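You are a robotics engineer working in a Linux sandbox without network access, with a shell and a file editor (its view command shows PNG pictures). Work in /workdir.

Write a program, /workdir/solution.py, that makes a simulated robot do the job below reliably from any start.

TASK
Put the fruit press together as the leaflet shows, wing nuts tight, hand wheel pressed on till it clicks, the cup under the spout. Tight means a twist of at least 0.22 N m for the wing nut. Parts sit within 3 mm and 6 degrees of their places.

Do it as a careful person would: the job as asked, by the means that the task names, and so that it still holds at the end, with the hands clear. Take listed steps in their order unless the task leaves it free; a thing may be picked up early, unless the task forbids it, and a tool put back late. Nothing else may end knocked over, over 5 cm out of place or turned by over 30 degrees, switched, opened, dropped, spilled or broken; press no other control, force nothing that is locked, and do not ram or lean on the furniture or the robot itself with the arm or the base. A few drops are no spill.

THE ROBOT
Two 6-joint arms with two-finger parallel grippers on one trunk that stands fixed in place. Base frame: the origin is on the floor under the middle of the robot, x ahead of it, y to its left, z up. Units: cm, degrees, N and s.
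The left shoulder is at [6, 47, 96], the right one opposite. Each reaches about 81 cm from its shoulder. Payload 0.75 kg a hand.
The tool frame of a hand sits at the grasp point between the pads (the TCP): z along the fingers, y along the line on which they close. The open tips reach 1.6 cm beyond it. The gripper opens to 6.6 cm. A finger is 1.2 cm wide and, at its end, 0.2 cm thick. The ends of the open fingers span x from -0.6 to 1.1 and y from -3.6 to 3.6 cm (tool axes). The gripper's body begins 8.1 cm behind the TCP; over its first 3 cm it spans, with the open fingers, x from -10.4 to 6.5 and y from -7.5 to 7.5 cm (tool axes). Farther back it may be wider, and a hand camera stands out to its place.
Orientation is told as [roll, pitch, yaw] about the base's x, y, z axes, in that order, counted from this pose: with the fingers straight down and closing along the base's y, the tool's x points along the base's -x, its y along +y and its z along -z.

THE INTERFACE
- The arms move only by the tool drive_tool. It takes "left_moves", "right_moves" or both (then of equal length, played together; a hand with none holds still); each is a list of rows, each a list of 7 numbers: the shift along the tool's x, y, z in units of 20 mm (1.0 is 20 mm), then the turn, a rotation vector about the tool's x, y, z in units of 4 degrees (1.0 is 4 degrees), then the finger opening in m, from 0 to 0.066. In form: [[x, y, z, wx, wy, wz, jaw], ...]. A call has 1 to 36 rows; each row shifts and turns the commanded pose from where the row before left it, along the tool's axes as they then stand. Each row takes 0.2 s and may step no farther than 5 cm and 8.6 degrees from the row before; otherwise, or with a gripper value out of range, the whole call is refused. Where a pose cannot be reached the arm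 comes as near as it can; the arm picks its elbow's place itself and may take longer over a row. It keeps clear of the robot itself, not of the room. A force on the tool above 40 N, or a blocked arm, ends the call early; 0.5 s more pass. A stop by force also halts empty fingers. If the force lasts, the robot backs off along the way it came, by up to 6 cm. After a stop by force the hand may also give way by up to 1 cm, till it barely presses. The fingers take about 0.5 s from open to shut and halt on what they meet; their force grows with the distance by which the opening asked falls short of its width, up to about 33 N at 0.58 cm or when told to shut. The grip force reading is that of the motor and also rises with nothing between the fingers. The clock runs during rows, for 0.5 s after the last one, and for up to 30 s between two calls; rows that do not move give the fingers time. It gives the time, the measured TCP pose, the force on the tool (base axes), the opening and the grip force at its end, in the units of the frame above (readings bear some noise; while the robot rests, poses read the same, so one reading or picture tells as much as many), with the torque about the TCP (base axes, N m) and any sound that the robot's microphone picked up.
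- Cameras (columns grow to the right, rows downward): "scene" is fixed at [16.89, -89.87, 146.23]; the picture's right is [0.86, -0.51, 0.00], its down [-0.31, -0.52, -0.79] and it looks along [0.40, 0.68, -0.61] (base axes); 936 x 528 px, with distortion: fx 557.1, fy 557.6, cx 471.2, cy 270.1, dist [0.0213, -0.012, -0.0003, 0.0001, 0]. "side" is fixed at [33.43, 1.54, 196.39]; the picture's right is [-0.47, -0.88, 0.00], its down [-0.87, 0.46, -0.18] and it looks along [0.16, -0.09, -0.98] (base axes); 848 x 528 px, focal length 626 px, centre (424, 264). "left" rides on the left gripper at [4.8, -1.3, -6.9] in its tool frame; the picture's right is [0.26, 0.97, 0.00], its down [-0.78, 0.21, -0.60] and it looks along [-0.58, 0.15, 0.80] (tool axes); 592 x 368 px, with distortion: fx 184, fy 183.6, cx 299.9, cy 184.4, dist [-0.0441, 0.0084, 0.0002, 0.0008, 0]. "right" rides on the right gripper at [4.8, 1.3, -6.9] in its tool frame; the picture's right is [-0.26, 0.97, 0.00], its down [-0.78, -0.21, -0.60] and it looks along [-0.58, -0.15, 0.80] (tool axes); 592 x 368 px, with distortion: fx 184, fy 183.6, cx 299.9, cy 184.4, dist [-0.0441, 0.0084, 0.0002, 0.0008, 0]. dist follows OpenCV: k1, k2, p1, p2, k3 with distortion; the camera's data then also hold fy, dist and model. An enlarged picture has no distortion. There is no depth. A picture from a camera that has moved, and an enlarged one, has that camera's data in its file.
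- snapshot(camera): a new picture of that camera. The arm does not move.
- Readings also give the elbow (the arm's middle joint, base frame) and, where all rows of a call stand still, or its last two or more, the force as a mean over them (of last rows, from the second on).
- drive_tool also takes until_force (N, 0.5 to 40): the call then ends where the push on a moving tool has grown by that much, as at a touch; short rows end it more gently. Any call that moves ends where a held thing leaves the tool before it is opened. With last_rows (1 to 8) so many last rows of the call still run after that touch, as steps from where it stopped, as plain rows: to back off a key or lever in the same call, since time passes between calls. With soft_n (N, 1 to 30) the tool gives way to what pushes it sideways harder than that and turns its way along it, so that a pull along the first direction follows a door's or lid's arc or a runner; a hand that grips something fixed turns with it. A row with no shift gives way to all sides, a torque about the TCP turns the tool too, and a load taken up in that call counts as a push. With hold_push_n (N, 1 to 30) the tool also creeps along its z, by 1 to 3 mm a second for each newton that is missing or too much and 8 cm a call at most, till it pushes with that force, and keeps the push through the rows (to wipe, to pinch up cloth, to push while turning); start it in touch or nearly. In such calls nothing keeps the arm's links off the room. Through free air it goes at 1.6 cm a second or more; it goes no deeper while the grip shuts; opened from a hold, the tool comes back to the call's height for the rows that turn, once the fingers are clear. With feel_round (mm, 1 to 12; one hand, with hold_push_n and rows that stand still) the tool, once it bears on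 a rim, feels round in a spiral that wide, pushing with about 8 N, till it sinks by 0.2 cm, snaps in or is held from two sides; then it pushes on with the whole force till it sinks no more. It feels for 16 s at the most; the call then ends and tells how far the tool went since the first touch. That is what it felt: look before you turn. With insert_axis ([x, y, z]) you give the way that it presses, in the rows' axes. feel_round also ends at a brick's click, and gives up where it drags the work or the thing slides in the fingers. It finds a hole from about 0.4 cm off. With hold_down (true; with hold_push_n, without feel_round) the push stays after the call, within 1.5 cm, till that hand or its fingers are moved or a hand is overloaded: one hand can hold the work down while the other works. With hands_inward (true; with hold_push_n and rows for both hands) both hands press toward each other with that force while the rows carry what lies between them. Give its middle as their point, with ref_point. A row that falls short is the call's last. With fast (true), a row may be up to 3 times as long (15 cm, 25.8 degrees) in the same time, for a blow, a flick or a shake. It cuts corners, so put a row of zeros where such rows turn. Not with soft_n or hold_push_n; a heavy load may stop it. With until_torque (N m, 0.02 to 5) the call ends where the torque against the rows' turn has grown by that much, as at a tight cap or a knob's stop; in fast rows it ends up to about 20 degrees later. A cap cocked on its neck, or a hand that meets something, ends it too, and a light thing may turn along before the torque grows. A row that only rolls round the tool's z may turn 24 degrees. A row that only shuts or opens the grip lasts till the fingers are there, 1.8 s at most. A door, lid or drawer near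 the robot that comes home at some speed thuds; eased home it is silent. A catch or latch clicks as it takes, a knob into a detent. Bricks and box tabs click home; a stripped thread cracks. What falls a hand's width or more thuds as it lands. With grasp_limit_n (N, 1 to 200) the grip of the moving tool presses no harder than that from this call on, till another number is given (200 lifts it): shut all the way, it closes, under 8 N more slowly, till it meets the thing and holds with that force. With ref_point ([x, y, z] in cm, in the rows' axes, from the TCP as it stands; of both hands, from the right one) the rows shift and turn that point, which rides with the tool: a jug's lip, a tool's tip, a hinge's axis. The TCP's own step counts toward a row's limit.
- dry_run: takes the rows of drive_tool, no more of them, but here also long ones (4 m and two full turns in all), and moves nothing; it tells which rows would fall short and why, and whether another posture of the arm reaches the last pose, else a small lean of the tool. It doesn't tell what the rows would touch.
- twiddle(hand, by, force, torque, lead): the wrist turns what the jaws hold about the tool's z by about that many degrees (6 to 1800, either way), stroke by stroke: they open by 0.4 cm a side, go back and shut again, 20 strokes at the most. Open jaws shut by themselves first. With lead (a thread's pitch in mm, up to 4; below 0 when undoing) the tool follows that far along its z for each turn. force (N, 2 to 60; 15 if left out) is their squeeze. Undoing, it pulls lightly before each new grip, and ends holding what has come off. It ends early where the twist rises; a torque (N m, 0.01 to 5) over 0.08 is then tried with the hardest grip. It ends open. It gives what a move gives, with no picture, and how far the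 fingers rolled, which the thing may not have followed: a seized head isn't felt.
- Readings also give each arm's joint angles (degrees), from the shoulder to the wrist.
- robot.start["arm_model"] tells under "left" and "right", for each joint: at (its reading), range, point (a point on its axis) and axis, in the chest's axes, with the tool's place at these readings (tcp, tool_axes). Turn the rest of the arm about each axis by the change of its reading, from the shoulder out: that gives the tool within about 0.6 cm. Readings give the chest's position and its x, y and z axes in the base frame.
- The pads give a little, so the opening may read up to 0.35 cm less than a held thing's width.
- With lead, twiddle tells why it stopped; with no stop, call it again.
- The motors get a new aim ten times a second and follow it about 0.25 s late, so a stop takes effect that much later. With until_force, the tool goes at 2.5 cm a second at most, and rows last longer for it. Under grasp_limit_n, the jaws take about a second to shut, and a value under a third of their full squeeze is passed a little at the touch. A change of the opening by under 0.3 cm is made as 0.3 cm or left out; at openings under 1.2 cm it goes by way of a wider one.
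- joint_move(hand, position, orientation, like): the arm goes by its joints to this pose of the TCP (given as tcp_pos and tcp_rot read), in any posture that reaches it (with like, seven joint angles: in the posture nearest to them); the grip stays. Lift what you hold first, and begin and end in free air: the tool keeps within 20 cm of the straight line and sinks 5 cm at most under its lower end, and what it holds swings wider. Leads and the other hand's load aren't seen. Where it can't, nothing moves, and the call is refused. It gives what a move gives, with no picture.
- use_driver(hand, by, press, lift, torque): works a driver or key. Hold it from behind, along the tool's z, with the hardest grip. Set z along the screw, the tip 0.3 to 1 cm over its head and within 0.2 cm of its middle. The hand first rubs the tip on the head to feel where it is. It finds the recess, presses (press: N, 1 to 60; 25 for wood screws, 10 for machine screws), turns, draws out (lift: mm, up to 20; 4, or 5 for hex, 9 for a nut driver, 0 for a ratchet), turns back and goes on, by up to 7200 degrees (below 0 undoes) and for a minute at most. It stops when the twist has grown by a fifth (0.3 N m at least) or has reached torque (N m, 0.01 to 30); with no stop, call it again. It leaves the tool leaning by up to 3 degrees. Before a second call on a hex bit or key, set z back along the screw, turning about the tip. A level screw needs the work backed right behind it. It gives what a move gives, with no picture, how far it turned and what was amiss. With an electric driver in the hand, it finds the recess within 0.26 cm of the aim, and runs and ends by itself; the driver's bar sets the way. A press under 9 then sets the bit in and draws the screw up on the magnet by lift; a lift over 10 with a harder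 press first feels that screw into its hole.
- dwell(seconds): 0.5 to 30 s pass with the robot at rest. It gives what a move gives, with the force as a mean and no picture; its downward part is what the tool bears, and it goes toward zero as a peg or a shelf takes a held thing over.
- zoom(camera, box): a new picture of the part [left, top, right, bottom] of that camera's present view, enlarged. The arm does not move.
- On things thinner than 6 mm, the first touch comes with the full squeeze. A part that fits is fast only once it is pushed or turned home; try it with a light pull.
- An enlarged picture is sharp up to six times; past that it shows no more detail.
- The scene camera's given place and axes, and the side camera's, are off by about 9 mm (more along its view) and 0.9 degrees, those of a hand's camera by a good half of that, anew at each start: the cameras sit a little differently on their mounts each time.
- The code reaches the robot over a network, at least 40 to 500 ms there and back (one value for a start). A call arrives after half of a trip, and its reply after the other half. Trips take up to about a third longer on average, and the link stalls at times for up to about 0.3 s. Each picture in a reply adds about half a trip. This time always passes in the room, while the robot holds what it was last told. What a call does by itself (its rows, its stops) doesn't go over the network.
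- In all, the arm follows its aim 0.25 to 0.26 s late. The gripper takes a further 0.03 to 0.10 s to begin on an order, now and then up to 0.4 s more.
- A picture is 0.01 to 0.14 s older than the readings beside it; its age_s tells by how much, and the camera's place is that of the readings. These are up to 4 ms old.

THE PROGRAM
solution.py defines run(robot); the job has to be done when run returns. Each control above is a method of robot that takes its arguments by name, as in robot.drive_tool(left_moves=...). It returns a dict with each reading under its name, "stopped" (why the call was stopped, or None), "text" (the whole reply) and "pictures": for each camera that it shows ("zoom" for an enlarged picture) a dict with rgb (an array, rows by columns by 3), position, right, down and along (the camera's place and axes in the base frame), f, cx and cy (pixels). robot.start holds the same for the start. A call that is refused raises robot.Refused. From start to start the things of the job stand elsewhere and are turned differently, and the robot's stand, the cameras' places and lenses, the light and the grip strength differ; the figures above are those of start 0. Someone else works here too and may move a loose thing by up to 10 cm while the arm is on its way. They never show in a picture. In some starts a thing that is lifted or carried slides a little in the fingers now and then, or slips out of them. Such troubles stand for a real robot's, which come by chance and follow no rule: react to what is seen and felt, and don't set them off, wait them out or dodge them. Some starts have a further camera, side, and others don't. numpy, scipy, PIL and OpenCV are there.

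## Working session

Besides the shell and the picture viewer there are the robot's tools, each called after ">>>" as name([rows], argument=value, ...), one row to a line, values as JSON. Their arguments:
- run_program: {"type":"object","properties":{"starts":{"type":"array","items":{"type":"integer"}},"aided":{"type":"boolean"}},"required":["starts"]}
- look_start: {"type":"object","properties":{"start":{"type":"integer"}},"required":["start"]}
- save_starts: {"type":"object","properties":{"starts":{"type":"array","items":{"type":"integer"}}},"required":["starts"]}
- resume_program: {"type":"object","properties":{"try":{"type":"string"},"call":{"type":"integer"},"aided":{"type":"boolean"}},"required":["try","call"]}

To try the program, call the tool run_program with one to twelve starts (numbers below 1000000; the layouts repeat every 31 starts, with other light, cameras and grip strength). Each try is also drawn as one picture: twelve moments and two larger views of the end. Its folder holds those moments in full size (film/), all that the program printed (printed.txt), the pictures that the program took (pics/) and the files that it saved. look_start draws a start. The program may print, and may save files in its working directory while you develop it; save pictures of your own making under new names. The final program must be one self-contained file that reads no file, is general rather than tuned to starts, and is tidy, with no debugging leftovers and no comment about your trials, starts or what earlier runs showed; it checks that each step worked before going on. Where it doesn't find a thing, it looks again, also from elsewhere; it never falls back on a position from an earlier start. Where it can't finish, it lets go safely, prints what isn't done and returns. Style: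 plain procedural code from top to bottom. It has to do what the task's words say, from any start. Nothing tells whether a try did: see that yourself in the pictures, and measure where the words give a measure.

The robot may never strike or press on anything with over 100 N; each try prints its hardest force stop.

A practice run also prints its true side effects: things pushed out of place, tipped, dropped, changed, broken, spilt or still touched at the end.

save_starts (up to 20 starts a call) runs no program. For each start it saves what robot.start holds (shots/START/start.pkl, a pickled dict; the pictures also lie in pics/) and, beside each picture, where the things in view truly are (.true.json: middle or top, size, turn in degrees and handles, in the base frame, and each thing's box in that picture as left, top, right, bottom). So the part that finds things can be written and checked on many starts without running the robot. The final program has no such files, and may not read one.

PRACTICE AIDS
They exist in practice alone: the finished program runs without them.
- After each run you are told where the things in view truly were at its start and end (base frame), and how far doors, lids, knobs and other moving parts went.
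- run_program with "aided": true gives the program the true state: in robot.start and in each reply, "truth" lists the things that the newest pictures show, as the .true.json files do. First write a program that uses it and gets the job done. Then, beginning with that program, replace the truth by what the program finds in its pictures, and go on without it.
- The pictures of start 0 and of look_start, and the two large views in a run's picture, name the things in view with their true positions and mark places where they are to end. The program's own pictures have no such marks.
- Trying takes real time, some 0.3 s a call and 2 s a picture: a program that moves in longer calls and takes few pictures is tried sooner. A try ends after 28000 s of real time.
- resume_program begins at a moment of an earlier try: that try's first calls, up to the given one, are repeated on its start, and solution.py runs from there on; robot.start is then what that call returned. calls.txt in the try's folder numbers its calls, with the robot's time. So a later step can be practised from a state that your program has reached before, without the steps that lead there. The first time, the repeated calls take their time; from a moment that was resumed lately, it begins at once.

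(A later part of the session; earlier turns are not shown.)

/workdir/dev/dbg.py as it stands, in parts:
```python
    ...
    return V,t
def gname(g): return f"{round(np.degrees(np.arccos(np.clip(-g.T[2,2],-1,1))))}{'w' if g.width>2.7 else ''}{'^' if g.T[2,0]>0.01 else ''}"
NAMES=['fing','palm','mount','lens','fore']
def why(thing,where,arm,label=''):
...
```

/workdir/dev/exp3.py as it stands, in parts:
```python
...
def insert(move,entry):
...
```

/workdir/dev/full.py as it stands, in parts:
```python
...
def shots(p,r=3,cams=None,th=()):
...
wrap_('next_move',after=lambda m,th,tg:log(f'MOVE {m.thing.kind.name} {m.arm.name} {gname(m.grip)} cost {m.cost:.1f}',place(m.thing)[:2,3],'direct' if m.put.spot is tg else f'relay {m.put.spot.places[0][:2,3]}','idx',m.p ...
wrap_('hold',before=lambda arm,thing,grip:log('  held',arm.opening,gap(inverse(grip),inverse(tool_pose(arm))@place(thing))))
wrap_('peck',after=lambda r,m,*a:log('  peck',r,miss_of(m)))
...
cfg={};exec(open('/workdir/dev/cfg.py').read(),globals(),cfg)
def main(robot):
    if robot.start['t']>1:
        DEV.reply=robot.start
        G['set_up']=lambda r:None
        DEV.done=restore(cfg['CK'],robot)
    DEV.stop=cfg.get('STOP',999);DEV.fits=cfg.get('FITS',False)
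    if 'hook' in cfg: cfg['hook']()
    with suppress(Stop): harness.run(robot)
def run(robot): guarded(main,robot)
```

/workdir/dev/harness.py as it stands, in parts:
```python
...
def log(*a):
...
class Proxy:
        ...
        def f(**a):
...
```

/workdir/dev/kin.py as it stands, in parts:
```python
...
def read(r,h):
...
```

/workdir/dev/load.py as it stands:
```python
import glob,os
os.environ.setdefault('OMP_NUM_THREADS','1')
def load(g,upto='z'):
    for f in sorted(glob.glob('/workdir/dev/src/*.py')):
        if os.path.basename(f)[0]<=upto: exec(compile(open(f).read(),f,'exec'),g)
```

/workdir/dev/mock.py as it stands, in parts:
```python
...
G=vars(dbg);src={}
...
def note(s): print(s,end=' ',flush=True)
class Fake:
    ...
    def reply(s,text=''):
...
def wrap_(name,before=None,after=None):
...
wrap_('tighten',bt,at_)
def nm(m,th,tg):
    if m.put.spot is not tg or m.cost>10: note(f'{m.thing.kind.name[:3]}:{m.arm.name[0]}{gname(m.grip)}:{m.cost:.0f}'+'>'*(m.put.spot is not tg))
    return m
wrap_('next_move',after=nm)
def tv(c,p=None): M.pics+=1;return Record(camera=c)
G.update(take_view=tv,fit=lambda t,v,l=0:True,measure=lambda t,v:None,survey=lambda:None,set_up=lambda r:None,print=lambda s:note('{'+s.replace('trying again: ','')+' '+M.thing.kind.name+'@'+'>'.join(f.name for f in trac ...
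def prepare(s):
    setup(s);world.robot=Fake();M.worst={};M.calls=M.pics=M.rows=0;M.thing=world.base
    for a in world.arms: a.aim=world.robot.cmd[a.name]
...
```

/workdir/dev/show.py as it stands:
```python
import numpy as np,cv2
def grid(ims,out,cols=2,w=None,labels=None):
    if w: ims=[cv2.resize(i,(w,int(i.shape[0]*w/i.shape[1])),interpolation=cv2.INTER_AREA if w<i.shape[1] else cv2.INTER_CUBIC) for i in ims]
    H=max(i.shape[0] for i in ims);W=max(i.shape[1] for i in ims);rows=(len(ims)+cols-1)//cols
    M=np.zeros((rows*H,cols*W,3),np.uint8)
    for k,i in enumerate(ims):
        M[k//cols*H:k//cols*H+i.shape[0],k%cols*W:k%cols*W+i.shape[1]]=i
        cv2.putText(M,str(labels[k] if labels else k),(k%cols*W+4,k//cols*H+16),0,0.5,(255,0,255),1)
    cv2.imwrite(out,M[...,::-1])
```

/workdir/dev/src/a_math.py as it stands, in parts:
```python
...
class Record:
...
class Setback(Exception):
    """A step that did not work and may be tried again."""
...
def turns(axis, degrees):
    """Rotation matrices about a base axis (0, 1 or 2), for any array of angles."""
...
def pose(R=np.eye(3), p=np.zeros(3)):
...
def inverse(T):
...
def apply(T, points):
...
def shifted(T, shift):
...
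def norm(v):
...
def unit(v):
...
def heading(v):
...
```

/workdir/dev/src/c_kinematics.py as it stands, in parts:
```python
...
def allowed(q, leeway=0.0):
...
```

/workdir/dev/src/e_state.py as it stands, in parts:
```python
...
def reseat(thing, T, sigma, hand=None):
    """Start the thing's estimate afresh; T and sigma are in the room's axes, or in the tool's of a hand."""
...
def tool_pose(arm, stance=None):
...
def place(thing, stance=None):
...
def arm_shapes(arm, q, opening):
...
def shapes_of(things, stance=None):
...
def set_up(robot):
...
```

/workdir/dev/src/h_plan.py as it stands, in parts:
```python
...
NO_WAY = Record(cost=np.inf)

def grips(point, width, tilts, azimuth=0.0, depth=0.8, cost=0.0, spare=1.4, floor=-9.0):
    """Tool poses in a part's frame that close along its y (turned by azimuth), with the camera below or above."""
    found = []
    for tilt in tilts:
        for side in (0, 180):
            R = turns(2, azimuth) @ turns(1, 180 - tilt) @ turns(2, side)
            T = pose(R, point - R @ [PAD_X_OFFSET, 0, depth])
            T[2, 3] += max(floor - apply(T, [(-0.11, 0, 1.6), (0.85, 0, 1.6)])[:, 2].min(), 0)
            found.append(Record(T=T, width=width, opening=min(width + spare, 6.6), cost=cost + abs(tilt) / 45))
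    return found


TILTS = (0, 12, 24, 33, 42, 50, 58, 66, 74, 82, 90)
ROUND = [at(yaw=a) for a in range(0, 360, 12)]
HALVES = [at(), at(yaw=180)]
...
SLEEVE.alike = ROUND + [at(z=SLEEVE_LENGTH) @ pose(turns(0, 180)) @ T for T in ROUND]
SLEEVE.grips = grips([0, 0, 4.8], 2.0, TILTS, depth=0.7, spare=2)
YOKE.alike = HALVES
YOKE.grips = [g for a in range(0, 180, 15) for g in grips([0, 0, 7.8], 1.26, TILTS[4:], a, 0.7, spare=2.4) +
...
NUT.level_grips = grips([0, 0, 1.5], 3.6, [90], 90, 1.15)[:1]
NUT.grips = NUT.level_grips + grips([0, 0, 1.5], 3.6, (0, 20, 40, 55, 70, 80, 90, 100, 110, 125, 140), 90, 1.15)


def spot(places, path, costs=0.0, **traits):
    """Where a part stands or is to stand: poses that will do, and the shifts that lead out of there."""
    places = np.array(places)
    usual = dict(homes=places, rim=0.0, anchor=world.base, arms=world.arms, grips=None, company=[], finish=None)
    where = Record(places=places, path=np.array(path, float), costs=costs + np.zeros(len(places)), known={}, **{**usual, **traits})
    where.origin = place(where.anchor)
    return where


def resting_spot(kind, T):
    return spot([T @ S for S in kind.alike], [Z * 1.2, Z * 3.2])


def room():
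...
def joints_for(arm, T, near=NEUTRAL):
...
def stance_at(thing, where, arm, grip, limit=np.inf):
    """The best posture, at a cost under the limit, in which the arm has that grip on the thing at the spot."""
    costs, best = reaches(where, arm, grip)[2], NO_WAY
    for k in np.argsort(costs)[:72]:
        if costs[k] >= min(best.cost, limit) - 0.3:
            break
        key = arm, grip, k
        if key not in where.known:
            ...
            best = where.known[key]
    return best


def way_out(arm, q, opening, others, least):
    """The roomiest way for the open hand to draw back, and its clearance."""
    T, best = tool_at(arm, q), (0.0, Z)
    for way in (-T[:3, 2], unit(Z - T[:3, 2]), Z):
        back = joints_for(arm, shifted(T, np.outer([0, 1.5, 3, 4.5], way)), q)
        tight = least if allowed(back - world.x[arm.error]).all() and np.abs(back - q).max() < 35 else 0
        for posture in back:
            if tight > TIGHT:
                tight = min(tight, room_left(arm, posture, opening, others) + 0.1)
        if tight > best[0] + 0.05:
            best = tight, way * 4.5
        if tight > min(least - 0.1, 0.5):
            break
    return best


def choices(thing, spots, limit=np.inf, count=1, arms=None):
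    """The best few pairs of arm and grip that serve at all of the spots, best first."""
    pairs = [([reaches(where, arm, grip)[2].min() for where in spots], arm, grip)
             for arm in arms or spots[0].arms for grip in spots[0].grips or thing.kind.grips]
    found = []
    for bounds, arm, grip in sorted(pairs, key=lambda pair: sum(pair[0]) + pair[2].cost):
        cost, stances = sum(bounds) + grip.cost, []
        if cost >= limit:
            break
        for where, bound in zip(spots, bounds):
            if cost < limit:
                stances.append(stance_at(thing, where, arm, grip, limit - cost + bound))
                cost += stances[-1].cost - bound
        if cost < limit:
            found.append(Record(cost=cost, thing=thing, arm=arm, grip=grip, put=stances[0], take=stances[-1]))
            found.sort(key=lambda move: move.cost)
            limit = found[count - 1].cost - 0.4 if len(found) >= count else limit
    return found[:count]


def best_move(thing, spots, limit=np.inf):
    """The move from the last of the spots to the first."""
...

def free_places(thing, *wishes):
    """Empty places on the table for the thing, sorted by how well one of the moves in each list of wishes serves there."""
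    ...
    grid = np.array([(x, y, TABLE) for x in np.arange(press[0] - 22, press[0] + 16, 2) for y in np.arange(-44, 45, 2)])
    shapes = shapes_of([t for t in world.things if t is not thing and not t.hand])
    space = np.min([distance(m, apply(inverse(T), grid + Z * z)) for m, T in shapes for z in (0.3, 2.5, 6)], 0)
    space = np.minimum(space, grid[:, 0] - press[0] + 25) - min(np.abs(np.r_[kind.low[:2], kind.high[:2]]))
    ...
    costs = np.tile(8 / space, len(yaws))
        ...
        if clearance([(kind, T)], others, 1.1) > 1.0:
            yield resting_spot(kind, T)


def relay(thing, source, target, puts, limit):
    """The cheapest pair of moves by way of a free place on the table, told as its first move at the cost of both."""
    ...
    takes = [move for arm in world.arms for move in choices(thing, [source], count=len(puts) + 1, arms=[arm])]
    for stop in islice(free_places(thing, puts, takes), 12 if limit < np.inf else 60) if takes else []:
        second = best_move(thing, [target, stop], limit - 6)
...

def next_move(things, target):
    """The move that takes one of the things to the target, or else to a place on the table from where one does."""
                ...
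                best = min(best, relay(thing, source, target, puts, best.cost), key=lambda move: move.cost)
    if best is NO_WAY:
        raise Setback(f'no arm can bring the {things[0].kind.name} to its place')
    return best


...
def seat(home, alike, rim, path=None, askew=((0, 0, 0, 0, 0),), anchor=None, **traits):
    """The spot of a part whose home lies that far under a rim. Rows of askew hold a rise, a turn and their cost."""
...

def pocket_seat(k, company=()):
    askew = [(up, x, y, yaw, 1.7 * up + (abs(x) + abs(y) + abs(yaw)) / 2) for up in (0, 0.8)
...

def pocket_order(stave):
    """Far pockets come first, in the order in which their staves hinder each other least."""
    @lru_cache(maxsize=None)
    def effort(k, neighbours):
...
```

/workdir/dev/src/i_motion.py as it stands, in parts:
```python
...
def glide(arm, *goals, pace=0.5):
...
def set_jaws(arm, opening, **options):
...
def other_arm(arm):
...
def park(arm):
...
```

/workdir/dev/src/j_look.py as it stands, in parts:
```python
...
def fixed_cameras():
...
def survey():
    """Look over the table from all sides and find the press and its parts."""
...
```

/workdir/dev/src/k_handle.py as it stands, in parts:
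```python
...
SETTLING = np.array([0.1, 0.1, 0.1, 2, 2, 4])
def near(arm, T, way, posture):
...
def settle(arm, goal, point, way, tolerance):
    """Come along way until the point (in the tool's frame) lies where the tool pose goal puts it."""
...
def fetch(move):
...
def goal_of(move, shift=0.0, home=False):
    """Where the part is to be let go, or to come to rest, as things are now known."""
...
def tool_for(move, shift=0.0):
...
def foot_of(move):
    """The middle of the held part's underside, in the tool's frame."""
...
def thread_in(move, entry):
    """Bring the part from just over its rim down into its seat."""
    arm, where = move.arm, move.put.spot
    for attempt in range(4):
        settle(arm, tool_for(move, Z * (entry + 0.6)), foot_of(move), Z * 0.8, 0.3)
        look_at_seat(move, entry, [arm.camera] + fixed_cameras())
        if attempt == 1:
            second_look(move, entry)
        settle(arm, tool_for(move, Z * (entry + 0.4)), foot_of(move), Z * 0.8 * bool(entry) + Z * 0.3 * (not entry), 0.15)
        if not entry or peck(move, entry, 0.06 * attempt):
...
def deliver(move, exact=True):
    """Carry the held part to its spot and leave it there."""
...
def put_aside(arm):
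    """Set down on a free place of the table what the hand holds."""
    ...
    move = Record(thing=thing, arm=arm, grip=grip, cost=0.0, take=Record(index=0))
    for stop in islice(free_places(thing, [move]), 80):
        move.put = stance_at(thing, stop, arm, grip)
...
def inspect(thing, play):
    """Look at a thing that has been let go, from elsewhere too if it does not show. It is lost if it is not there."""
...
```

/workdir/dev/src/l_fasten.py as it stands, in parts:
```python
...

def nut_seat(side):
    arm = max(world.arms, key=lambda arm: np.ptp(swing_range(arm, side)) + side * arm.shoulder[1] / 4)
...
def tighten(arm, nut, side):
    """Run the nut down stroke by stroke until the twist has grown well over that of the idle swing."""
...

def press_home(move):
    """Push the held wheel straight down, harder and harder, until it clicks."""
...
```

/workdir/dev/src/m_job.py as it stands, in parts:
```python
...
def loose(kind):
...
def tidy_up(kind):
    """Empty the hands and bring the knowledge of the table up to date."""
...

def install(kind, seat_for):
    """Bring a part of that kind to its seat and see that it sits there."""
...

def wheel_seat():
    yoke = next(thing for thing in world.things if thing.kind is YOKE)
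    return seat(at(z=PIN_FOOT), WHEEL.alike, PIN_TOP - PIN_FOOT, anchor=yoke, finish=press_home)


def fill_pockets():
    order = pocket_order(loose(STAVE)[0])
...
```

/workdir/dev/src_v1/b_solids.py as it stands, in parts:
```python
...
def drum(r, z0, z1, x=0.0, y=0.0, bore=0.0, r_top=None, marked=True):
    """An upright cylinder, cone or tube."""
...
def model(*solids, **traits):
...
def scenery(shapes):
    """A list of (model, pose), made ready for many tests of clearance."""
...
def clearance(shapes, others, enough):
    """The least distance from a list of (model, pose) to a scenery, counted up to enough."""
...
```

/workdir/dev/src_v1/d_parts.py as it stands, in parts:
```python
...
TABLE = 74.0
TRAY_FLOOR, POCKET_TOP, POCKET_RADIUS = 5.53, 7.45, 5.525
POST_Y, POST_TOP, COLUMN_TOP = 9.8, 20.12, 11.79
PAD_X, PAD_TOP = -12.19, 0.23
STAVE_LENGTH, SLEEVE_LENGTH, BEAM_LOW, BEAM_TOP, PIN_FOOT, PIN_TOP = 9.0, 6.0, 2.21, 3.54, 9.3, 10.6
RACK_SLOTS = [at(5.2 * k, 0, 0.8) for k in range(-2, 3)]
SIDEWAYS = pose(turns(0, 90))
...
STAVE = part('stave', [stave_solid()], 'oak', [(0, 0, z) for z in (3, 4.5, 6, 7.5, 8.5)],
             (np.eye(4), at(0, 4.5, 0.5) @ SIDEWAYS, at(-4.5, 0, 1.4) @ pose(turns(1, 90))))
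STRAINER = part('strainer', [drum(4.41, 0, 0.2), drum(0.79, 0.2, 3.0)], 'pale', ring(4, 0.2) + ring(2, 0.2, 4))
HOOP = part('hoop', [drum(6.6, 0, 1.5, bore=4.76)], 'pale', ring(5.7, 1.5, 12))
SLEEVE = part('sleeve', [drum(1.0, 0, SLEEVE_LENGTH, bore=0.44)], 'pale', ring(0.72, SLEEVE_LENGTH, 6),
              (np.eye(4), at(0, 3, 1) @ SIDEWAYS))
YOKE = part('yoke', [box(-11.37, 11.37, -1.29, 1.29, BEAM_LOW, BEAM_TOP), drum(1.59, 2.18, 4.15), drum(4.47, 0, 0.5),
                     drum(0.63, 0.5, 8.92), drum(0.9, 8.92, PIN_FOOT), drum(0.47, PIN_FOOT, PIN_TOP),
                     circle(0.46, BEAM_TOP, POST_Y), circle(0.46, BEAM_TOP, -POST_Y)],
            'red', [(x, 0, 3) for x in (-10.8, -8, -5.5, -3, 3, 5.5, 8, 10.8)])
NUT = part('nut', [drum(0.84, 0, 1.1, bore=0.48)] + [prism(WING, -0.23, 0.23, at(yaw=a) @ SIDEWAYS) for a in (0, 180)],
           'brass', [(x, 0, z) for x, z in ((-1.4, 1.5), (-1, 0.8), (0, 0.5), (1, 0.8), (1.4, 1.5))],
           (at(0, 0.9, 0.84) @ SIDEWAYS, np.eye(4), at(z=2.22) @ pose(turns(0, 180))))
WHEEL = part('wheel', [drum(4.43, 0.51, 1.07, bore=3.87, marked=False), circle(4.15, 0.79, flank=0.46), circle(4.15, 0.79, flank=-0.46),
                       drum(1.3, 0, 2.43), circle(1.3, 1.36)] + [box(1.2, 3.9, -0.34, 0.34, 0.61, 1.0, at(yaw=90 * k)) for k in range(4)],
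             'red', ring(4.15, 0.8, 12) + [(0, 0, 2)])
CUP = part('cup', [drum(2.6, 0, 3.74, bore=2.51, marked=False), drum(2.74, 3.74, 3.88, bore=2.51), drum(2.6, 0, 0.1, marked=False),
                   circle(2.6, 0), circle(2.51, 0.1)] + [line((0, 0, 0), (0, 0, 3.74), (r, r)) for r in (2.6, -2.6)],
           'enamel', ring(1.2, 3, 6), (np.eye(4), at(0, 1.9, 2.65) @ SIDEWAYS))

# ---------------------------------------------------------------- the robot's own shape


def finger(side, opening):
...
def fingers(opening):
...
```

```bash
cd /workdir/dev; python - <<'E'
s=open('src/h_plan.py').read()
s=s.replace('''NUT.grips = NUT.level_grips + grips([0, 0, 1.5], 3.6, (0, 20, 40, 55, 70, 80, 90, 100, 110, 125, 140), 90, 1.15)
''','''NUT.grips = NUT.level_grips + [
    g for x, y, skew, width in ((0, -0.6, 0, 3.6), (0, -0.55, 20, 3.7), (0, -0.55, -20, 3.7), (-0.4, -0.15, 39, 3.4), (0.4, -0.15, -39, 3.4))
    for g in grips([x, y, 0.84], width, (-50, -35, -20, -10, 0, 10, 20, 35, 50), 90 + skew, 1.15, abs(skew) / 9, frame=inverse(NUT.rests[0]))]
''')
s=s.replace("cost=0.0, spare=1.4, floor=-9.0):","cost=0.0, spare=1.4, floor=-9.0, frame=np.eye(4)):").replace("found.append(Record(T=T, width","found.append(Record(T=frame @ T, width")
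s=s.replace('''def resting_spot(kind, T):
    return spot([T @ S for S in kind.alike], [Z * 1.2, Z * 3.2])''','''def resting_spot(kind, T, company=()):
    return spot([T @ S for S in kind.alike], [Z * 1.2, Z * 3.2], company=list(company))''')
s=s.replace("def free_places(thing, *wishes):","def free_places(thing, wishes, company=()):")
s=s.replace("    shapes = shapes_of([t for t in world.things if t is not thing and not t.hand])\n    space","    shapes = shapes_of([t for t in world.things if t is not thing and not t.hand]) + list(company)\n    space")
s=s.replace("            yield resting_spot(kind, T)","            yield resting_spot(kind, T, company)")
s=s.replace("free_places(thing, puts, takes), 12","free_places(thing, [puts, takes], target.company), 12")
s=s.replace('''    if best is NO_WAY:
        raise Setback(f'no arm can bring the {things[0].kind.name} to its place')
    return best
''','''    return best


def aside_move(thing, kept_free=()):
    """A move to a place on the table from where the part can be fetched when the press stands built round it."""
    source, target = resting_spot(thing.kind, place(thing)), thing.kind.seat()
    for count in (5, 40):
        puts = choices(thing, [target], count=count)
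        move = relay(thing, source, target, puts, np.inf, [(BUILT, place(world.base)), *kept_free]) if puts else NO_WAY
        if move is not NO_WAY:
            break
    return move


def small_parts():
    return [thing for thing in world.things if thing.kind in (SLEEVE, NUT, WHEEL, CUP) and not thing.seated]


def rescuing_move(kind):
    """A move that takes a part which is needed later from where the growing press would shut it in."""
    for thing in small_parts() if kind in (STRAINER, STAVE) else []:
        if norm(gap(place(thing), place(world.base))[:2]) < 25:
            later = best_move(thing, [resting_spot(thing.kind, place(thing), [(BUILT, place(world.base))])])
            if later.cost > 7 and later.cost > best_move(thing, [resting_spot(thing.kind, place(thing))]).cost + 3:
                return aside_move(thing)
    return NO_WAY


def clearing_move(things, seat_for):
    """A move that takes away another part which leaves the things no room."""
    places = [place(things[0])[:3, 3], place(world.base)[:3, 3] * [1, 0, 1] - X * 16]
    for other in sorted(set(small_parts()) - set(things), key=lambda other: norm(place(other)[:3, 3] - places).min())[:5]:
        world.things.remove(other)
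        wish = next_move(things, seat_for())
        world.things.append(other)
        if wish is not NO_WAY:
            move = aside_move(other, [(ELBOW_ROOM, at(*stance.spot.places[0][:2, 3], TABLE)) for stance in (wish.take, wish.put)])
            if move is not NO_WAY:
                return move
    return NO_WAY
''')
s=s.replace("def relay(thing, source, target, puts, limit):","def relay(thing, source, target, puts, limit, company=()):").replace("[puts, takes], target.company)","[puts, takes], company)")
s=s.replace('''def pocket_seat(k, company=()):''','''def strainer_seat():
    return seat(at(z=TRAY_FLOOR), ROUND, POCKET_TOP - TRAY_FLOOR)


def hoop_seat():
    return seat(at(z=HOOP_HOME), ROUND, TRAY_FLOOR + STAVE_LENGTH - HOOP_HOME)


def sleeve_seat(side=1):
    return seat(at(0, side * POST_Y, COLUMN_TOP), ROUND, POST_TOP - COLUMN_TOP)


def yoke_seat():
    return seat(at(z=YOKE_HOME, yaw=90), HALVES, POST_TOP - YOKE_HOME - BEAM_LOW)


def cup_seat():
    return seat(at(PAD_X, 0, PAD_TOP), ROUND, 0, [Z * 0.45 - X * 1.3, Z * 0.45 - X * 2.6, Z * 2.5 - X * 3])


def pocket_seat(k, company=()):''')
open('src/h_plan.py','w').write(s)
s=open('src/d_parts.py').read()
s=s.replace("PAD_X, PAD_TOP = -12.19, 0.23\n","PAD_X, PAD_TOP = -12.19, 0.23\nHOOP_HOME, YOKE_HOME = 13.45, 15.58\n")
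s=s.replace('''
# ---------------------------------------------------------------- the robot's own shape
''','''BUILT = model(drum(6.6, TRAY_FLOOR, 15), box(-1.3, 1.3, -11.4, 11.4, COLUMN_TOP, POST_TOP), drum(1.5, POST_TOP, YOKE_HOME + PIN_TOP))
ELBOW_ROOM = model(drum(11, 0, 1))

# ---------------------------------------------------------------- the robot's own shape
''')
open('src/d_parts.py','w').write(s)
s=open('src/k_handle.py').read()
s=s.replace("free_places(thing, [move])","free_places(thing, [[move]])")
open('src/k_handle.py','w').write(s)
s=open('src/l_fasten.py').read()
s=s.replace("def nut_seat(side):","def nut_seat(side=1):")
s=s.replace('''def press_home(move):''','''def wheel_seat():
    yoke = next((thing for thing in world.things if thing.kind is YOKE and thing.seated), None)
    return seat(at(z=PIN_FOOT + YOKE_HOME * (not yoke)), WHEEL.alike, PIN_TOP - PIN_FOOT, anchor=yoke, finish=press_home)


def press_home(move):''')
open('src/l_fasten.py','w').write(s)
s=open('src/m_job.py').read()
a=s.index('def install(')
s=s[:a]+'''def choose_move(kind, seat_for):
    """The next move toward seating a part of that kind, and whether it ends in the seat."""
    target = seat_for()
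    things = [thing for thing in loose(kind) if norm(place(thing)[:3, 3] - target.homes[0][:3, 3]) < 2.5] or loose(kind)
    move = rescuing_move(kind)
    move = next_move(things, target) if move is NO_WAY else move
    move = clearing_move(things, seat_for) if move is NO_WAY else move
    if move is NO_WAY:
        raise Setback(f'no arm can bring the {kind.name} to its place')
    return move, move.put.spot is target


def install(kind, *which):
    """Bring a part of that kind to its seat and see that it sits there."""
    setbacks = 0
    for _ in range(16):
        try:
            tidy_up(kind)
            move, last = choose_move(kind, lambda: kind.seat(*which))
            park(other_arm(move.arm))
            fetch(move)
            deliver(move, last)
            inspect(move.thing, 2.5 * SETTLING)
            if last:
                off = gap(goal_of(move, home=True), place(move.thing))
                if norm(off[:3]) > (0.2 if kind is CUP else 0.35) or norm(off[3:5]) > 5:
                    raise Setback(f'the {kind.name} sits askew')
                move.thing.seated = True
                return move
        except Setback as setback:
            print(f'trying again: {setback}')
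            setbacks += 1
            if setbacks > 6:
                break
    raise Setback(f'the {kind.name} could not be put in its place')


def fasten(side):
    move = install(NUT, side)
    for _ in range(3):
        try:
            return tighten(move.arm, move.thing, side)
        except Setback as setback:
            print(f'trying again: {setback}')
    raise Setback('a wing nut could not be tightened')


def fill_pockets():
    for k in pocket_order():
        install(STAVE, k)


STRAINER.seat, STAVE.seat, HOOP.seat, SLEEVE.seat = strainer_seat, pocket_seat, hoop_seat, sleeve_seat
YOKE.seat, NUT.seat, WHEEL.seat, CUP.seat = yoke_seat, nut_seat, wheel_seat, cup_seat
STEPS = [('the strainer', install, STRAINER), ('the staves', fill_pockets), ('the hoop', install, HOOP),
         ('the left sleeve', install, SLEEVE, 1), ('the right sleeve', install, SLEEVE, -1), ('the yoke', install, YOKE),
         ('the left wing nut', fasten, 1), ('the right wing nut', fasten, -1), ('the hand wheel', install, WHEEL), ('the cup', install, CUP)]


def run(robot):
    set_up(robot)
    done = 0
    try:
        survey()
        for _, step, *details in STEPS:
            step(*details)
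            done += 1
    except Setback as setback:
        print(f'giving up: {setback}; not done: ' + ', '.join(step[0] for step in STEPS[done:]))
    for arm in world.arms:
        with suppress(Setback):
            if arm.held:
                put_aside(arm)
        with suppress(Setback):
            park(arm)
'''
open('src/m_job.py','w').write(s)
s=open('src/h_plan.py').read()
s=s.replace('''def pocket_order(stave):
    """Far pockets come first, in the order in which their staves hinder each other least."""
''','''def pocket_order():
    """Far pockets come first, in the order in which their staves hinder each other least."""
    stave = Record(kind=STAVE)

''')
open('src/h_plan.py','w').write(s)
s=open('src/k_handle.py').read()
s=s.replace('''        settle(arm, tool_for(move, Z * (entry + 0.6)), foot_of(move), Z * 0.8, 0.3)
''','''        settle(arm, tool_for(move, Z * (entry + 0.6)), foot_of(move), way, 0.3)
''').replace("foot_of(move), Z * 0.8 * bool(entry) + Z * 0.3 * (not entry), 0.15)","foot_of(move), way, 0.15)").replace("    arm, where = move.arm, move.put.spot\n    for attempt","    arm, where = move.arm, move.put.spot\n    way = 0.8 * unit(where.path[0])\n    for attempt")
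open('src/k_handle.py','w').write(s)
s=open('mock.py').read()
s=s.replace('''def nm(m,th,tg):
    if m.put.spot is not tg or m.cost>10: note(f'{m.thing.kind.name[:3]}:{m.arm.name[0]}{gname(m.grip)}:{m.cost:.0f}'+'>'*(m.put.spot is not tg))
    return m
wrap_('next_move',after=nm)''','''def nm(r,kind,*a):
    m,last=r
    if not last or m.cost>10: note(f'{m.thing.kind.name[:3]}:{m.arm.name[0]}{gname(m.grip)}:{m.cost:.0f}'+'>'*(not last)+'!'*(kind is not m.thing.kind))
    return r
wrap_('choose_move',after=nm)''')
s=s.replace("def prepare(s):","if os.environ.get('QUICK'):\n    def f_(m): pass\n    def d_(m,last): reseat(m.thing,goal_of(m,home=True),STANDING)\n    G.update(fetch=f_,deliver=d_,park=lambda a:0,inspect=lambda *a:0,tighten=lambda *a:0,check_table=lambda:0)\ndef prepare(s):")
s=s.replace("setbacks","setbacks")
open('mock.py','w').write(s)
s=open('dbg.py').read()
s=s.replace('''def gname(g): return f"{round(np.degrees(np.arccos(np.clip(-g.T[2,2],-1,1))))}''','''def gname(g): return f"{round(np.degrees(np.arccos(np.clip(-g.T[2,2],-1,1))))}''')
open('dbg.py','w').write(s)
s=open('full.py').read()
a=s.index("wrap_('next_move'");b=s.index("wrap_('hold'")
s=s[:a]+'''wrap_('choose_move',after=lambda r,*a:(lambda m,last:log(f'MOVE {m.thing.kind.name} {m.arm.name} {gname(m.grip)} cost {m.cost:.1f}',place(m.thing)[:2,3],'direct' if last else f'relay {m.put.spot.places[0][:2,3]}','idx',m.put.index,'open',m.take.opening,m.put.opening))(*r))
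'''+s[b:]
s=s.replace("    if 'hook' in cfg","    G['STEPS']=[(n,G[f.__name__] if f.__name__!='w' else f,*d) for n,f,*d in G['STEPS'] if not any(x in n for x in cfg.get('SKIP',()))]\n    if 'hook' in cfg")
open('full.py','w').write(s)
E
QUICK=1 timeout 560 python mock.py 0 6 7 10 11 12 > /tmp/p1.txt 2>&1 & QUICK=1 timeout 560 python mock.py 13 14 16 18 19 21 25 > /tmp/p2.txt 2>&1; wait; cat /tmp/p1.txt /tmp/p2.txt | sed 's/{no arm can bring the \([a-z]*\)[^}]*}/NO-\1/g' | cut -c1-400
```

```text
0 [ 60. -10.] str:l24^:6> sta:r24^:10 sta:r50w:11 sta:l0:7> sta:l12w:7> sta:l12w:9> NO-nut NO-nut NO-nut NO-nut NO-nut NO-nut NO-nut {giving up: the nut could not be put in its place; not done: the right wing nut, the hand wheel, the cup base@fasten} | 0 calls 0 rows 0 pics 59 s 
6 [ 60. -10.] cup:r24w:7>! str:l0:5> sta:r50w:11 sta:r66w:10 sta:l0:7> sta:l0:6> sta:l0:8> | 0 calls 0 rows 0 pics 65 s 
7 [65.  5.] sta:l82w:10 sta:l82:14 sta:l82w:10 NO-hoop NO-hoop NO-hoop NO-hoop NO-hoop NO-hoop NO-hoop {giving up: the hoop could not be put in its place; not done: the hoop, the left sleeve, the right sleeve, the yoke, the left wing nut, the right wing nut, the hand wheel, the cup base@} | 0 calls 0 rows 0 pics 72 s 
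10 [55.  5.] sta:l50w:11 NO-sleeve NO-sleeve NO-sleeve NO-sleeve NO-sleeve NO-sleeve NO-sleeve {giving up: the sleeve could not be put in its place; not done: the right sleeve, the yoke, the left wing nut, the right wing nut, the hand wheel, the cup base@} | 0 calls 0 rows 0 pics 83 s 
11 [45.  0.] nut:l70w:12> nut:r80w:11> | 0 calls 0 rows 0 pics 49 s 
12 [ 55. -10.] NO-strainer NO-strainer NO-strainer NO-strainer NO-strainer NO-strainer NO-strainer {giving up: the strainer could not be put in its place; not done: the strainer, the staves, the hoop, the left sleeve, the right sleeve, the yoke, the left wing nut, the right wing nut, the hand wheel, the cup base@} | 0 calls 0 rows 0 pics 77 s 
13 [55.  0.] NO-sleeve NO-sleeve NO-sleeve NO-sleeve NO-sleeve NO-sleeve NO-sleeve {giving up: the sleeve could not be put in its place; not done: the right sleeve, the yoke, the left wing nut, the right wing nut, the hand wheel, the cup base@} | 0 calls 0 rows 0 pics 99 s 
14 [ 50. -10.] nut:r105w^:18> | 0 calls 0 rows 0 pics 53 s 
16 [50. -5.] sta:l0:7> nut:r90w:10> nut:l127w:21> | 0 calls 0 rows 0 pics 67 s 
18 [ 45. -10.] | 0 calls 0 rows 0 pics 37 s 
19 [65.  0.] sle:l24:8>! cup:r33w:7>! sta:l74w:19 sta:r82:15 NO-stave NO-stave NO-stave NO-stave NO-stave NO-stave NO-stave {giving up: the stave could not be put in its place; not done: the staves, the hoop, the left sleeve, the right sleeve, the yoke, the left wing nut, the right wing nut, the hand wheel, the cup base@fill_pockets} | 0 calls 0 rows 0 pics 49 s 
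21 [ 45. -10.] nut:r80w^:11> nut:l105w^:19> | 0 calls 0 rows 0 pics 64 s 
25 [ 55. -10.] nut:l80w:11>! str:l0:4> sta:l0:5> | 0 calls 0 rows 0 pics 49 s 
```

```bash
cd /workdir/dev; cat > t_why.py <<'E'
import os;os.environ['QUICK']='1'
from mock import *
def lay(): print([(t.kind.name[:3],*place(t)[:2,3].round(0).astype(int).tolist(),round(heading(place(t)[:,0]))) for t in world.things if not t.seated and t.kind is not STAVE])
def first(kind,near=None):
    T=things(kind);return T[0] if near is None else min(T,key=lambda t:norm(place(t)[:2,3]-near))
def src(t,company=()):
    for a in world.arms: why(t,resting_spot(t.kind,place(t),company),a,f'src{place(t)[:2,3]}')
def tgt(t,*w):
    for a in world.arms: why(t,t.kind.seat(*w),a,'tg')
E
cat > /tmp/t1.py <<'E'
import sys;sys.path.insert(0,'/workdir/dev')
from t_why import *
prepare(0);lay();src(first(NUT,(69,-18)))
prepare(10);lay();src(first(SLEEVE,(67,6)))
prepare(13);lay();src(first(SLEEVE,(67,0)))
prepare(12);lay();src(first(SLEEVE,(67,-10)));src(first(STRAINER));tgt(first(STRAINER))
E
python /tmp/t1.py | cut -c1-1100
```

```text
[('sle', 47, 27, 155), ('sle', 39, -11, 52), ('str', 41, 36, 27), ('hoo', 77, -41, 85), ('yok', 72, 25, 94), ('cup', 41, 5, -101), ('rac', 56, -40, -90), ('rac', 58, 20, -106), ('bas', 60, -10, 0), ('lea', 81, -10, 0), ('whe', 44, -51, -125), ('nut', 42, 18, 87), ('nut', 69, -18, 119)]Traceback (most recent call last):
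  File "/tmp/t1.py", line 3, in <module>
    prepare(0);lay();src(first(NUT,(69,-18)))
                     ~~~^^^^^^^^^^^^^^^^^^^^^
  File "/workdir/dev/t_why.py", line 7, in src
    for a in world.arms: why(t,resting_spot(t.kind,place(t),company),a,f'src{place(t)[:2,3]}')
                         ~~~^^^^^^^^^^^^^^^^^^^^^^^^^^^^^^^^^^^^^^^^^^^^^^^^^^^^^^^^^^^^^^^^^^
  File "/workdir/dev/dbg.py", line 37, in why
    print(label,arm.name,' '.join(out))
    ~~~~~^^^^^^^^^^^^^^^^^^^^^^^^^^^^^^
TypeError: <lambda>() takes 1 positional argument but 3 were given
```

```bash
cd /workdir/dev; sed -i 's/^    print(label,arm.name/    import builtins;builtins.print(label,arm.name/' dbg.py; echo "from builtins import print" >> t_why.py; sed -i 's/^from mock import \*/from mock import *\nfrom builtins import print/' t_why.py; python /tmp/t1.py | cut -c1-1100
```

```text
[('sle', 47, 27, 155), ('sle', 39, -11, 52), ('str', 41, 36, 27), ('hoo', 77, -41, 85), ('yok', 72, 25, 94), ('cup', 41, 5, -101), ('rac', 56, -40, -90), ('rac', 58, 20, -106), ('bas', 60, -10, 0), ('lea', 81, -10, 0), ('whe', 44, -51, -125), ('nut', 42, 18, 87), ('nut', 69, -18, 119)]
src[ 68.69 -17.64] right 140w^:mount/table-2.4 140w:palm/base-2.3 136w^:mount/table-2.4 136w:palm/base-1.8 136w^:palm/base-3.1 136w:palm/base-3.1
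src[ 68.69 -17.64] left 
[('sle', 70, 23, -103), ('sle', 67, 6, -92), ('str', 38, 38, 163), ('hoo', 74, -30, 92), ('yok', 68, 42, 93), ('cup', 34, 6, -50), ('rac', 51, -25, -92), ('rac', 52, 37, -98), ('bas', 55, 5, 0), ('lea', 76, 5, 0), ('whe', 38, -35, 113), ('nut', 46, 16, 144), ('nut', 47, -8, 27)]
src[67.4  5.6] right 
src[67.4  5.6] left 50:palm/base-2.6 50^:mount/base-2.6 58:palm/base-2.6 58^:mount/base-2.0 66:palm/base-3.2 66^:mount/table-3.0 74:palm/base-3.2 74^:mount/table-2.8
[('sle', 44, 20, 179), ('sle', 67, -6, -78), ('str', 43, 50, -15), ('hoo', 66, -30, 9), ('yok', 65, 30, -99), ('cup', 66, 8, -140), ('rac', 49, -34, -99), ('rac', 51, 28, -89), ('bas', 55, 0, 0), ('lea', 76, 0, 0), ('whe', 34, -49, -115), ('nut', 51, -16, 145), ('nut', 51, -13, 28)]
src[67.1 -6.5] right 50:palm/base-0.9 50^:palm/base-3.1 58:palm/base-3.1 58^:palm/base-3.1 66:palm/base-2.9 66^:mount/table-3.0 74:palm/base-1.7 74^:palm/base-2.9 82:palm/base-1.8
src[67.1 -6.5] left 
[('sle', 67, -10, 135), ('sle', 47, -19, 97), ('str', 43, 46, 18), ('hoo', 74, -47, -129), ('yok', 63, 17, 81), ('cup', 39, -26, 74), ('rac', 52, -39, -104), ('rac', 42, 12, -80), ('bas', 55, -10, 0), ('lea', 76, -10, 0), ('whe', 39, -39, -163), ('nut', 65, 38, 15), ('nut', 41, -16, -164)]
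src[67.3 -9.7] right 42:lens/base-1.1 42^:fore/base-3.5 50:lens/base-1.7 50^:mount/base-1.4 58:fing/base-1.1 58^:mount/base-1.5 66:palm/base-1.5 66^:mount/table-3.0 74:palm/base-1.8 74^:mount/table-2.8 82:palm/base-3.1 82^:palm/base-3.1
src[67.3 -9.7] left 
src[43.3 45.6] right 
src[43.3 45.6] left 0=0.0 0=0.0 12=0.3 12^=0.0 24=0.9 24^=0.0 33=1.2 33^=0.0 42=0.0 42^=0.0 50=0.0 50^=3.0 58=0.2 58^:mount/table-2.9 66:lens/table-0.6 66^:fore/wall-6.0 74:lens/table-2.0 74^:fore/wall-6.0
tg right 12=0.0 12^=1.1 24=0.1 24^=0.8 33=0.2 33^=0.8 42=0.6 42^=0.7 50=1.4 50^=1.0 58:palm/base-1.7 58^=1.8 66:lens/sleeve-0.7 66^:fing/base-0.0 74:lens/sleeve-1.1 74^:mount/table-1.9
tg left 50:palm/base-1.7 50^:palm/base-1.7 58:palm/base-1.7 58^:mount/stave-1.4 66=5.1 66^:mount/rack-2.0 74:palm/base-1.1 74^:mount/rack-2.7
```

```bash
cd /workdir/dev; python - <<'E'
s=open('src/h_plan.py').read()
a=s.index('NUT.grips = NUT.level_grips + [');b=s.index('def spot(')
s=s[:a]+'''NUT.grips = NUT.level_grips + [
    g for skew in (0, 10, -10, 20, -20, 30, -30, 40, -40) for sign in (1, -1)
    for g in grips([-0.4 * np.sign(skew) * (abs(skew) > 25), -0.15 if abs(skew) > 25 else -0.6, 0.84], 3.6,
                   sign * np.array([0, 10, 20, 28, 35, 40, 45, 50]), 90 + skew, 1.15, abs(skew) / 9, frame=inverse(NUT.rests[0]))]


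'''+s[b:]
s=s.replace("SLEEVE.grips = grips([0, 0, 4.8], 2.0, TILTS, depth=0.7, spare=2)\n","""SLEEVE.grips = grips([0, 0, 4.8], 2.0, TILTS, depth=0.7, spare=2) + [
    g for a in (0, 4, 8) for g in grips([0, 0, 5.6], 2.0, range(30, 58, 3), a, 1.25, 4)]
""")
open('src/h_plan.py','w').write(s)
E
sed -i 's/^            out.append(f.{gname(g)}:{n}{d:.1f}.)/XX/' dbg.py; python /tmp/t1.py | cut -c1-1300 | head -11
```

```text
[('sle', 47, 27, 155), ('sle', 39, -11, 52), ('str', 41, 36, 27), ('hoo', 77, -41, 85), ('yok', 72, 25, 94), ('cup', 41, 5, -101), ('rac', 56, -40, -90), ('rac', 58, 20, -106), ('bas', 60, -10, 0), ('lea', 81, -10, 0), ('whe', 44, -51, -125), ('nut', 42, 18, 87), ('nut', 69, -18, 119)]
src[ 68.69 -17.64] right 130w:palm/base-2.2 135w^:palm/base-2.3 135w:palm/base-2.3 140w^:mount/table-2.4 140w:palm/base-2.3 129w^:mount/stave-2.0 129w:palm/base-1.1 134w^:mount/rack-2.6 134w:palm/base-1.4 139w^:mount/rack-2.8 139w:palm/base-1.5 124w^:palm/base-3.1 129w^:palm/base-3.2 129w:palm/base-3.1 134w^:palm/base-3.1 134w:palm/base-3.1 139w^:palm/base-3.1 139w:palm/base-3.1 132w^:palm/base-1.8 132w:palm/base-1.7 136w^:mount/table-2.4 136w:palm/base-1.8 127w^:palm/base-3.2 127w:palm/base-2.7 132w^:palm/base-3.2 132w:palm/base-3.1 136w^:palm/base-3.1 136w:palm/base-3.1 124w^:mount/base-2.6 128w^:mount/base-1.9 128w:palm/base-1.7 132w^:mount/table-2.4 132w:palm/base-1.8
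src[ 68.69 -17.64] left 
[('sle', 70, 23, -103), ('sle', 67, 6, -92), ('str', 38, 38, 163), ('hoo', 74, -30, 92), ('yok', 68, 42, 93), ('cup', 34, 6, -50), ('rac', 51, -25, -92), ('rac', 52, 37, -98), ('bas', 55, 5, 0), ('lea', 76, 5, 0), ('whe', 38, -35, 113), ('nut', 46, 16, 144), ('nut', 47, -8, 27)]
src[67.4  5.6] right 
src[67.4  5.6] left 50:palm/base-2.6 50^:mount/base-2.6 58:palm/base-2.6 58^:mount/base-2.0 66:palm/base-3.2 66^:mount/table-3.0 74:palm/base-3.2 74^:mount/table-2.8 45:palm/base-2.4 45^:fore/base-2.2 48:palm/base-2.6 48^:mount/base-2.1 51:palm/base-1.8 51^:mount/base-2.6 54:lens/base-1.7 54^:mount/base-2.6 57:lens/base-1.7 57^:fing/base-0.7 45^:mount/base-2.2 48:fore/base-1.9 48^:palm/base-2.9 51:palm/base-2.9 51^:mount/base-2.7 54:lens/base-1.7 54^:mount/base-2.7 57:lens/base-1.6 57^:mount/base-2.7 45:palm/base-2.4 45^:mount/base-2.1 48:palm/base-3.0 48^:mount/base-2.4 51:lens/base-1.5 51^:mount/base-1.6 54:lens/base-1.3 54^:mount/base-1.6 57:lens/base-1.4 57^:mount/base-2.6
[('sle', 44, 20, 179), ('sle', 67, -6, -78), ('str', 43, 50, -15), ('hoo', 66, -30, 9), ('yok', 65, 30, -99), ('cup', 66, 8, -140), ('rac', 49, -34, -99), ('rac', 51, 28, -89), ('bas', 55, 0, 0), ('lea', 76, 0, 0), ('whe', 34, -49, -115), ('nut', 51, -16, 145), ('nut', 51, -13, 28)]
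src[67.1 -6.5] right 50:palm/base-0.9 50^:palm/base-3.1 58:palm/base-3.1 58^:palm/base-3.1 66:palm/base-2.9 66^:mount/table-3.0 74:palm/base-1.7 74^:palm/base-2.9 82:palm/base-1.8 42:lens/base-1.1 42^=4.4 45=1.7 45^:palm/base-0.2 48:palm/base-0.1 48^:palm/base-3.1 51:palm/base-3.1 51^:palm/base-1.6 54:palm/base-1.5 54^:palm/base-1.5 57:palm/base-1.6 57^:palm/base-1.6 42:lens/base-0.3 42^:palm/base-2.3 45=3.5 45^:palm/base-2.3 48:palm/base-0.4 48^:palm/base-0.9 51:palm/base-0.9 51^:palm/base-1.2 54:palm/base-2.6 54^:palm/base-2.6 57:palm/base-2.6 57^:palm/base-2.6 42=4.3 42^:mount/base-1.7 45:palm/base0.1 45^:mount/base-1.7 48:lens/base-1.6 48^:palm/base-1.3 51:palm/base-1.2 51^:palm/base-3.1 54:palm/base-3.2 54^:palm/base-3.2 57:palm/base-3.1 57^:palm/base-3.1
src[67.1 -6.5] left 
[('sle', 67, -10, 135), ('sle', 47, -19, 97), ('str', 43, 46, 18), ('hoo', 74, -47, -129), ('yok', 63, 17, 81), ('cup', 39, -26, 74), ('rac', 52, -39, -104), ('rac', 42, 12, -80), ('bas', 55, -10, 0), ('lea', 76, -10, 0), ('whe', 39, -39, -163), ('nut', 65, 38, 15), ('nut', 41, -16, -164)]
src[67.3 -9.7] right 42:lens/base-1.1 42^:fore/base-3.5 50:lens/base-1.7 50^:mount/base-1.4 58:fing/base-1.1 58^:mount/base-1.5 66:palm/base-1.5 66^:mount/table-3.0 74:palm/base-1.8 74^:mount/table-2.8 82:palm/base-3.1 82^:palm/base-3.1 36=4.2 36^:mount/base-2.4 39=4.4 39^:mount/base-2.4 42:fore/base-0.5 42^:fore/base-1.4 45=4.4 45^:fore/base-1.5 48:fore/base-1.5 48^:mount/base-1.4 51:fing/base-0.0 51^:mount/base-2.8 54:lens/base-0.5 54^:mount/base-2.8 57:lens/base-0.5 57^:mount/base-2.4 36:fore/base-0.1 36^:mount/base-2.7 39:fore/base-0.6 39^:mount/base-2.7 42:fore/base-1.2 42^:mount/base-2.0 45:fore/base-2.6 45^:mount/base-2.6 48:lens/base-0.6 48^:mount/base-2.7 51:lens/base-0.9 51^:mount/base-2.5 54:lens/base-1.0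 54^:mount/base-2.7 57:lens/base-0.6 57^:mount/base-2.6 36=3.9 36^:mount/base-0.8 39=2.4 39^:mount/base-1.4 42:fore/base-1.8 42^:mount/base-2.0 45:fore/base-2.2 45^:mount/base-2.4 48:lens/base-0.7 48^:fing/base-0.3 51:lens/base-0.4 51^:fing/base-0.4 54:lens/base-0.5 54^:fing/base-0.6 57:lens/base-0.6 57^:fing/base-0.7
```

```bash
cd /workdir/dev; cat > /tmp/t3.py <<'E'
import sys;sys.path.insert(0,'/workdir/dev')
from t_why import *
def opt(t,arm,zs,width,maxroll,n=6000):
    oth=[x for x in world.things if x is not t];O=shapes_of(oth)+room();S=scenery(O);p=place(t)[:3,3]*[1,1,0]+Z*74
    rng=np.random.default_rng(0);R=[]
    az0=heading(p-arm.shoulder)
    for i in range(n):
        az,tilt,roll,side,z,d=az0+rng.uniform(-40,40),rng.uniform(25,80),rng.uniform(-1,1)*maxroll,rng.integers(2)*180,rng.uniform(*zs),1.25
        M_=turns(2,az)@turns(1,180-tilt)@turns(2,side+roll);T=pose(M_,p+Z*z-M_@[PAD_X_OFFSET,0,d])
        q=joints_for(arm,T)
        if not allowed(q,1): continue
        sh=arm_shapes(arm,q,width+0.5)[:5]
        c=[clearance([a],S,2) for a in sh]
        R.append((min(c[0]+0.4,*c[1:]),az-az0,tilt,roll,side,z,q[1],q[2],*c))
    R.sort(key=lambda r:-r[0]);print(len(R));print(np.array(R[:6]))
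prepare(10);opt(first(SLEEVE,(67,6)),world.arms[1],(5.3,5.7),2,0);opt(first(SLEEVE,(67,6)),world.arms[1],(5.0,5.5),2,40)
prepare(0);opt(first(NUT,(69,-18)),world.arms[0],(0.8,1),3.6,0);opt(first(NUT,(69,-18)),world.arms[0],(0.8,1),3.6,15)
E
python /tmp/t3.py
```

```text
2262
[[  0.22 -24.03  55.89   0.     0.     5.64  68.97  39.18  -0.18   1.04   2.     0.45   2.  ]
 [  0.2  -24.29  56.35   0.     0.     5.67  68.95  39.46  -0.2    1.03   2.     0.44   2.  ]
 [  0.19 -24.39  56.77   0.     0.     5.68  68.87  39.85  -0.21   1.02   2.     0.43   2.  ]
 [  0.18 -24.71  56.25  -0.     0.     5.64  69.27  38.79  -0.22   1.04   2.     0.45   2.  ]
 [  0.16 -22.14  54.37   0.     0.     5.59  68.5   39.35  -0.24   1.03   2.     0.18   1.83]
 [  0.15 -22.65  55.42   0.     0.     5.52  68.5   40.12  -0.25   1.03   2.     0.26   2.  ]]
2249
[[  0.08 -25.45  58.93  -9.13   0.     5.32  69.6   40.42  -0.29   0.73   2.     0.08   2.  ]
 [  0.02 -19.4   50.67   6.05   0.     5.37  69.04  36.55  -0.38   0.97   2.     0.23   0.71]
 [ -0.02 -22.8   53.8   -2.37   0.     5.08  69.74  37.47  -0.42   1.02   2.     0.11   1.94]
 [ -0.03 -26.1   61.85  -9.98   0.     5.25  69.76  42.16  -0.43   0.47   2.     0.12   2.  ]
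 [ -0.04  17.96  49.56 -36.75   0.     5.18  68.84  36.83  -0.44   0.2    2.     0.14   1.47]
 [ -0.06 -16.98  49.55  13.12   0.     5.45  68.44  37.    -0.39   0.16   2.     0.45  -0.06]]
4610
[[-0.33 33.97 60.12 -0.    0.    0.85 67.17 55.95 -0.47 -0.19  2.   -0.33 -0.29]
 [-0.34 35.   60.35 -0.    0.    0.89 67.68 54.91 -0.35 -0.19  2.   -0.34 -0.19]
 [-0.35 33.79 60.62  0.    0.    0.99 66.96 56.46 -0.49 -0.26  2.   -0.28 -0.35]
 [-0.36 31.42 57.24 -0.    0.    0.82 65.65 57.3  -0.76 -0.05  2.    0.16  0.35]
 [-0.4  31.13 57.48  0.    0.    0.86 65.5  57.72 -0.8  -0.14  2.    0.15  0.28]
 [-0.42 30.89 59.57 -0.    0.    0.95 65.52 58.95 -0.82 -0.22  2.   -0.13 -0.01]]
4667
[[ -0.19  39.01  57.28 -10.56   0.     0.81  69.58  48.86  -0.19  -0.19   1.68  -0.16   0.87]
 [ -0.26  38.45  54.7  -14.44   0.     0.82  68.99  48.41  -0.3   -0.26   0.92   0.28   1.6 ]
 [ -0.3   33.71  58.7  -10.33   0.     0.92  66.63  55.97  -0.65  -0.04   1.28  -0.3    0.15]
 [ -0.34  20.67  54.63   8.41   0.     0.84  61.79  63.89  -0.74  -0.11   1.81   0.4    0.2 ]
 [ -0.36  37.3   58.56  -9.62   0.     0.94  68.51  51.75  -0.34  -0.36   1.72  -0.24   0.65]
 [ -0.36  38.26  57.44  -5.41 180.     0.93  69.4   50.47  -0.12  -0.23  -0.36   1.87   0.42]]
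```

```bash
cd /workdir/dev; cat > cfg.py <<'E'
CK='/workdir/runs/042_start24/ck_47.pkl'
def hook():
    arm=world.arms[0]
    for side,tilt in ((0,55),(0,68),(0,82),(180,40),(180,55),(180,75)):
        R=turns(2,-4)@turns(1,180-tilt)@turns(2,side)
        low=lambda m:(m.skin@R.T)[:,2].min()
        z0=-min(low(LENS),low(MOUNT),low(fingers(0.3)),low(PALM))
        T=pose(R,[64,-52,74+z0+2]);q=joints_for(arm,T)
        log('try',side,tilt,'lens',low(LENS),'mount',low(MOUNT),'fing',low(fingers(0.3)),'palm',low(PALM),q)
        if not allowed(q): continue
        set_jaws(arm,1);near(arm,T,Z,q);settle(arm,T,np.zeros(3),Z,0.2)
        zs=[]
        for k in range(8):
            glide(arm,shifted(T,-Z*(k+1)*0.75));P=tool_pose(arm);zs.append([P[2,3]-74,np.degrees(np.arccos(-P[2,2])),apply(P,LENS.skin)[:,2].min()-74,apply(P,MOUNT.skin)[:,2].min()-74,apply(P,fingers(1.0).skin)[:,2].min()-74,DEV.reply['right_ft_force'][2]])
        log('\n',np.array(zs).T)
        if side==0 and tilt==68: shots(tool_pose(arm)[:3,3]-6*R[:,2],9,fixed_cameras())
        glide(arm,shifted(T,Z*2))
    raise Stop
E
sed -i "s/    if 'hook' in cfg: cfg\['hook'\]()\n    with suppress(Stop): harness.run(robot)//" full.py; python - <<'E'
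s=open('/workdir/dev/full.py').read()
s=s.replace("    if 'hook' in cfg: cfg['hook']()\n    with suppress(Stop): harness.run(robot)","    with suppress(Stop):\n        if 'hook' in cfg: cfg['hook']()\n        harness.run(robot)")
open('/workdir/dev/full.py','w').write(s)
E
(QUICK=1 nohup python mock.py 12 13 > /tmp/p1.txt 2>&1 &)
```

```text
(no output)
```

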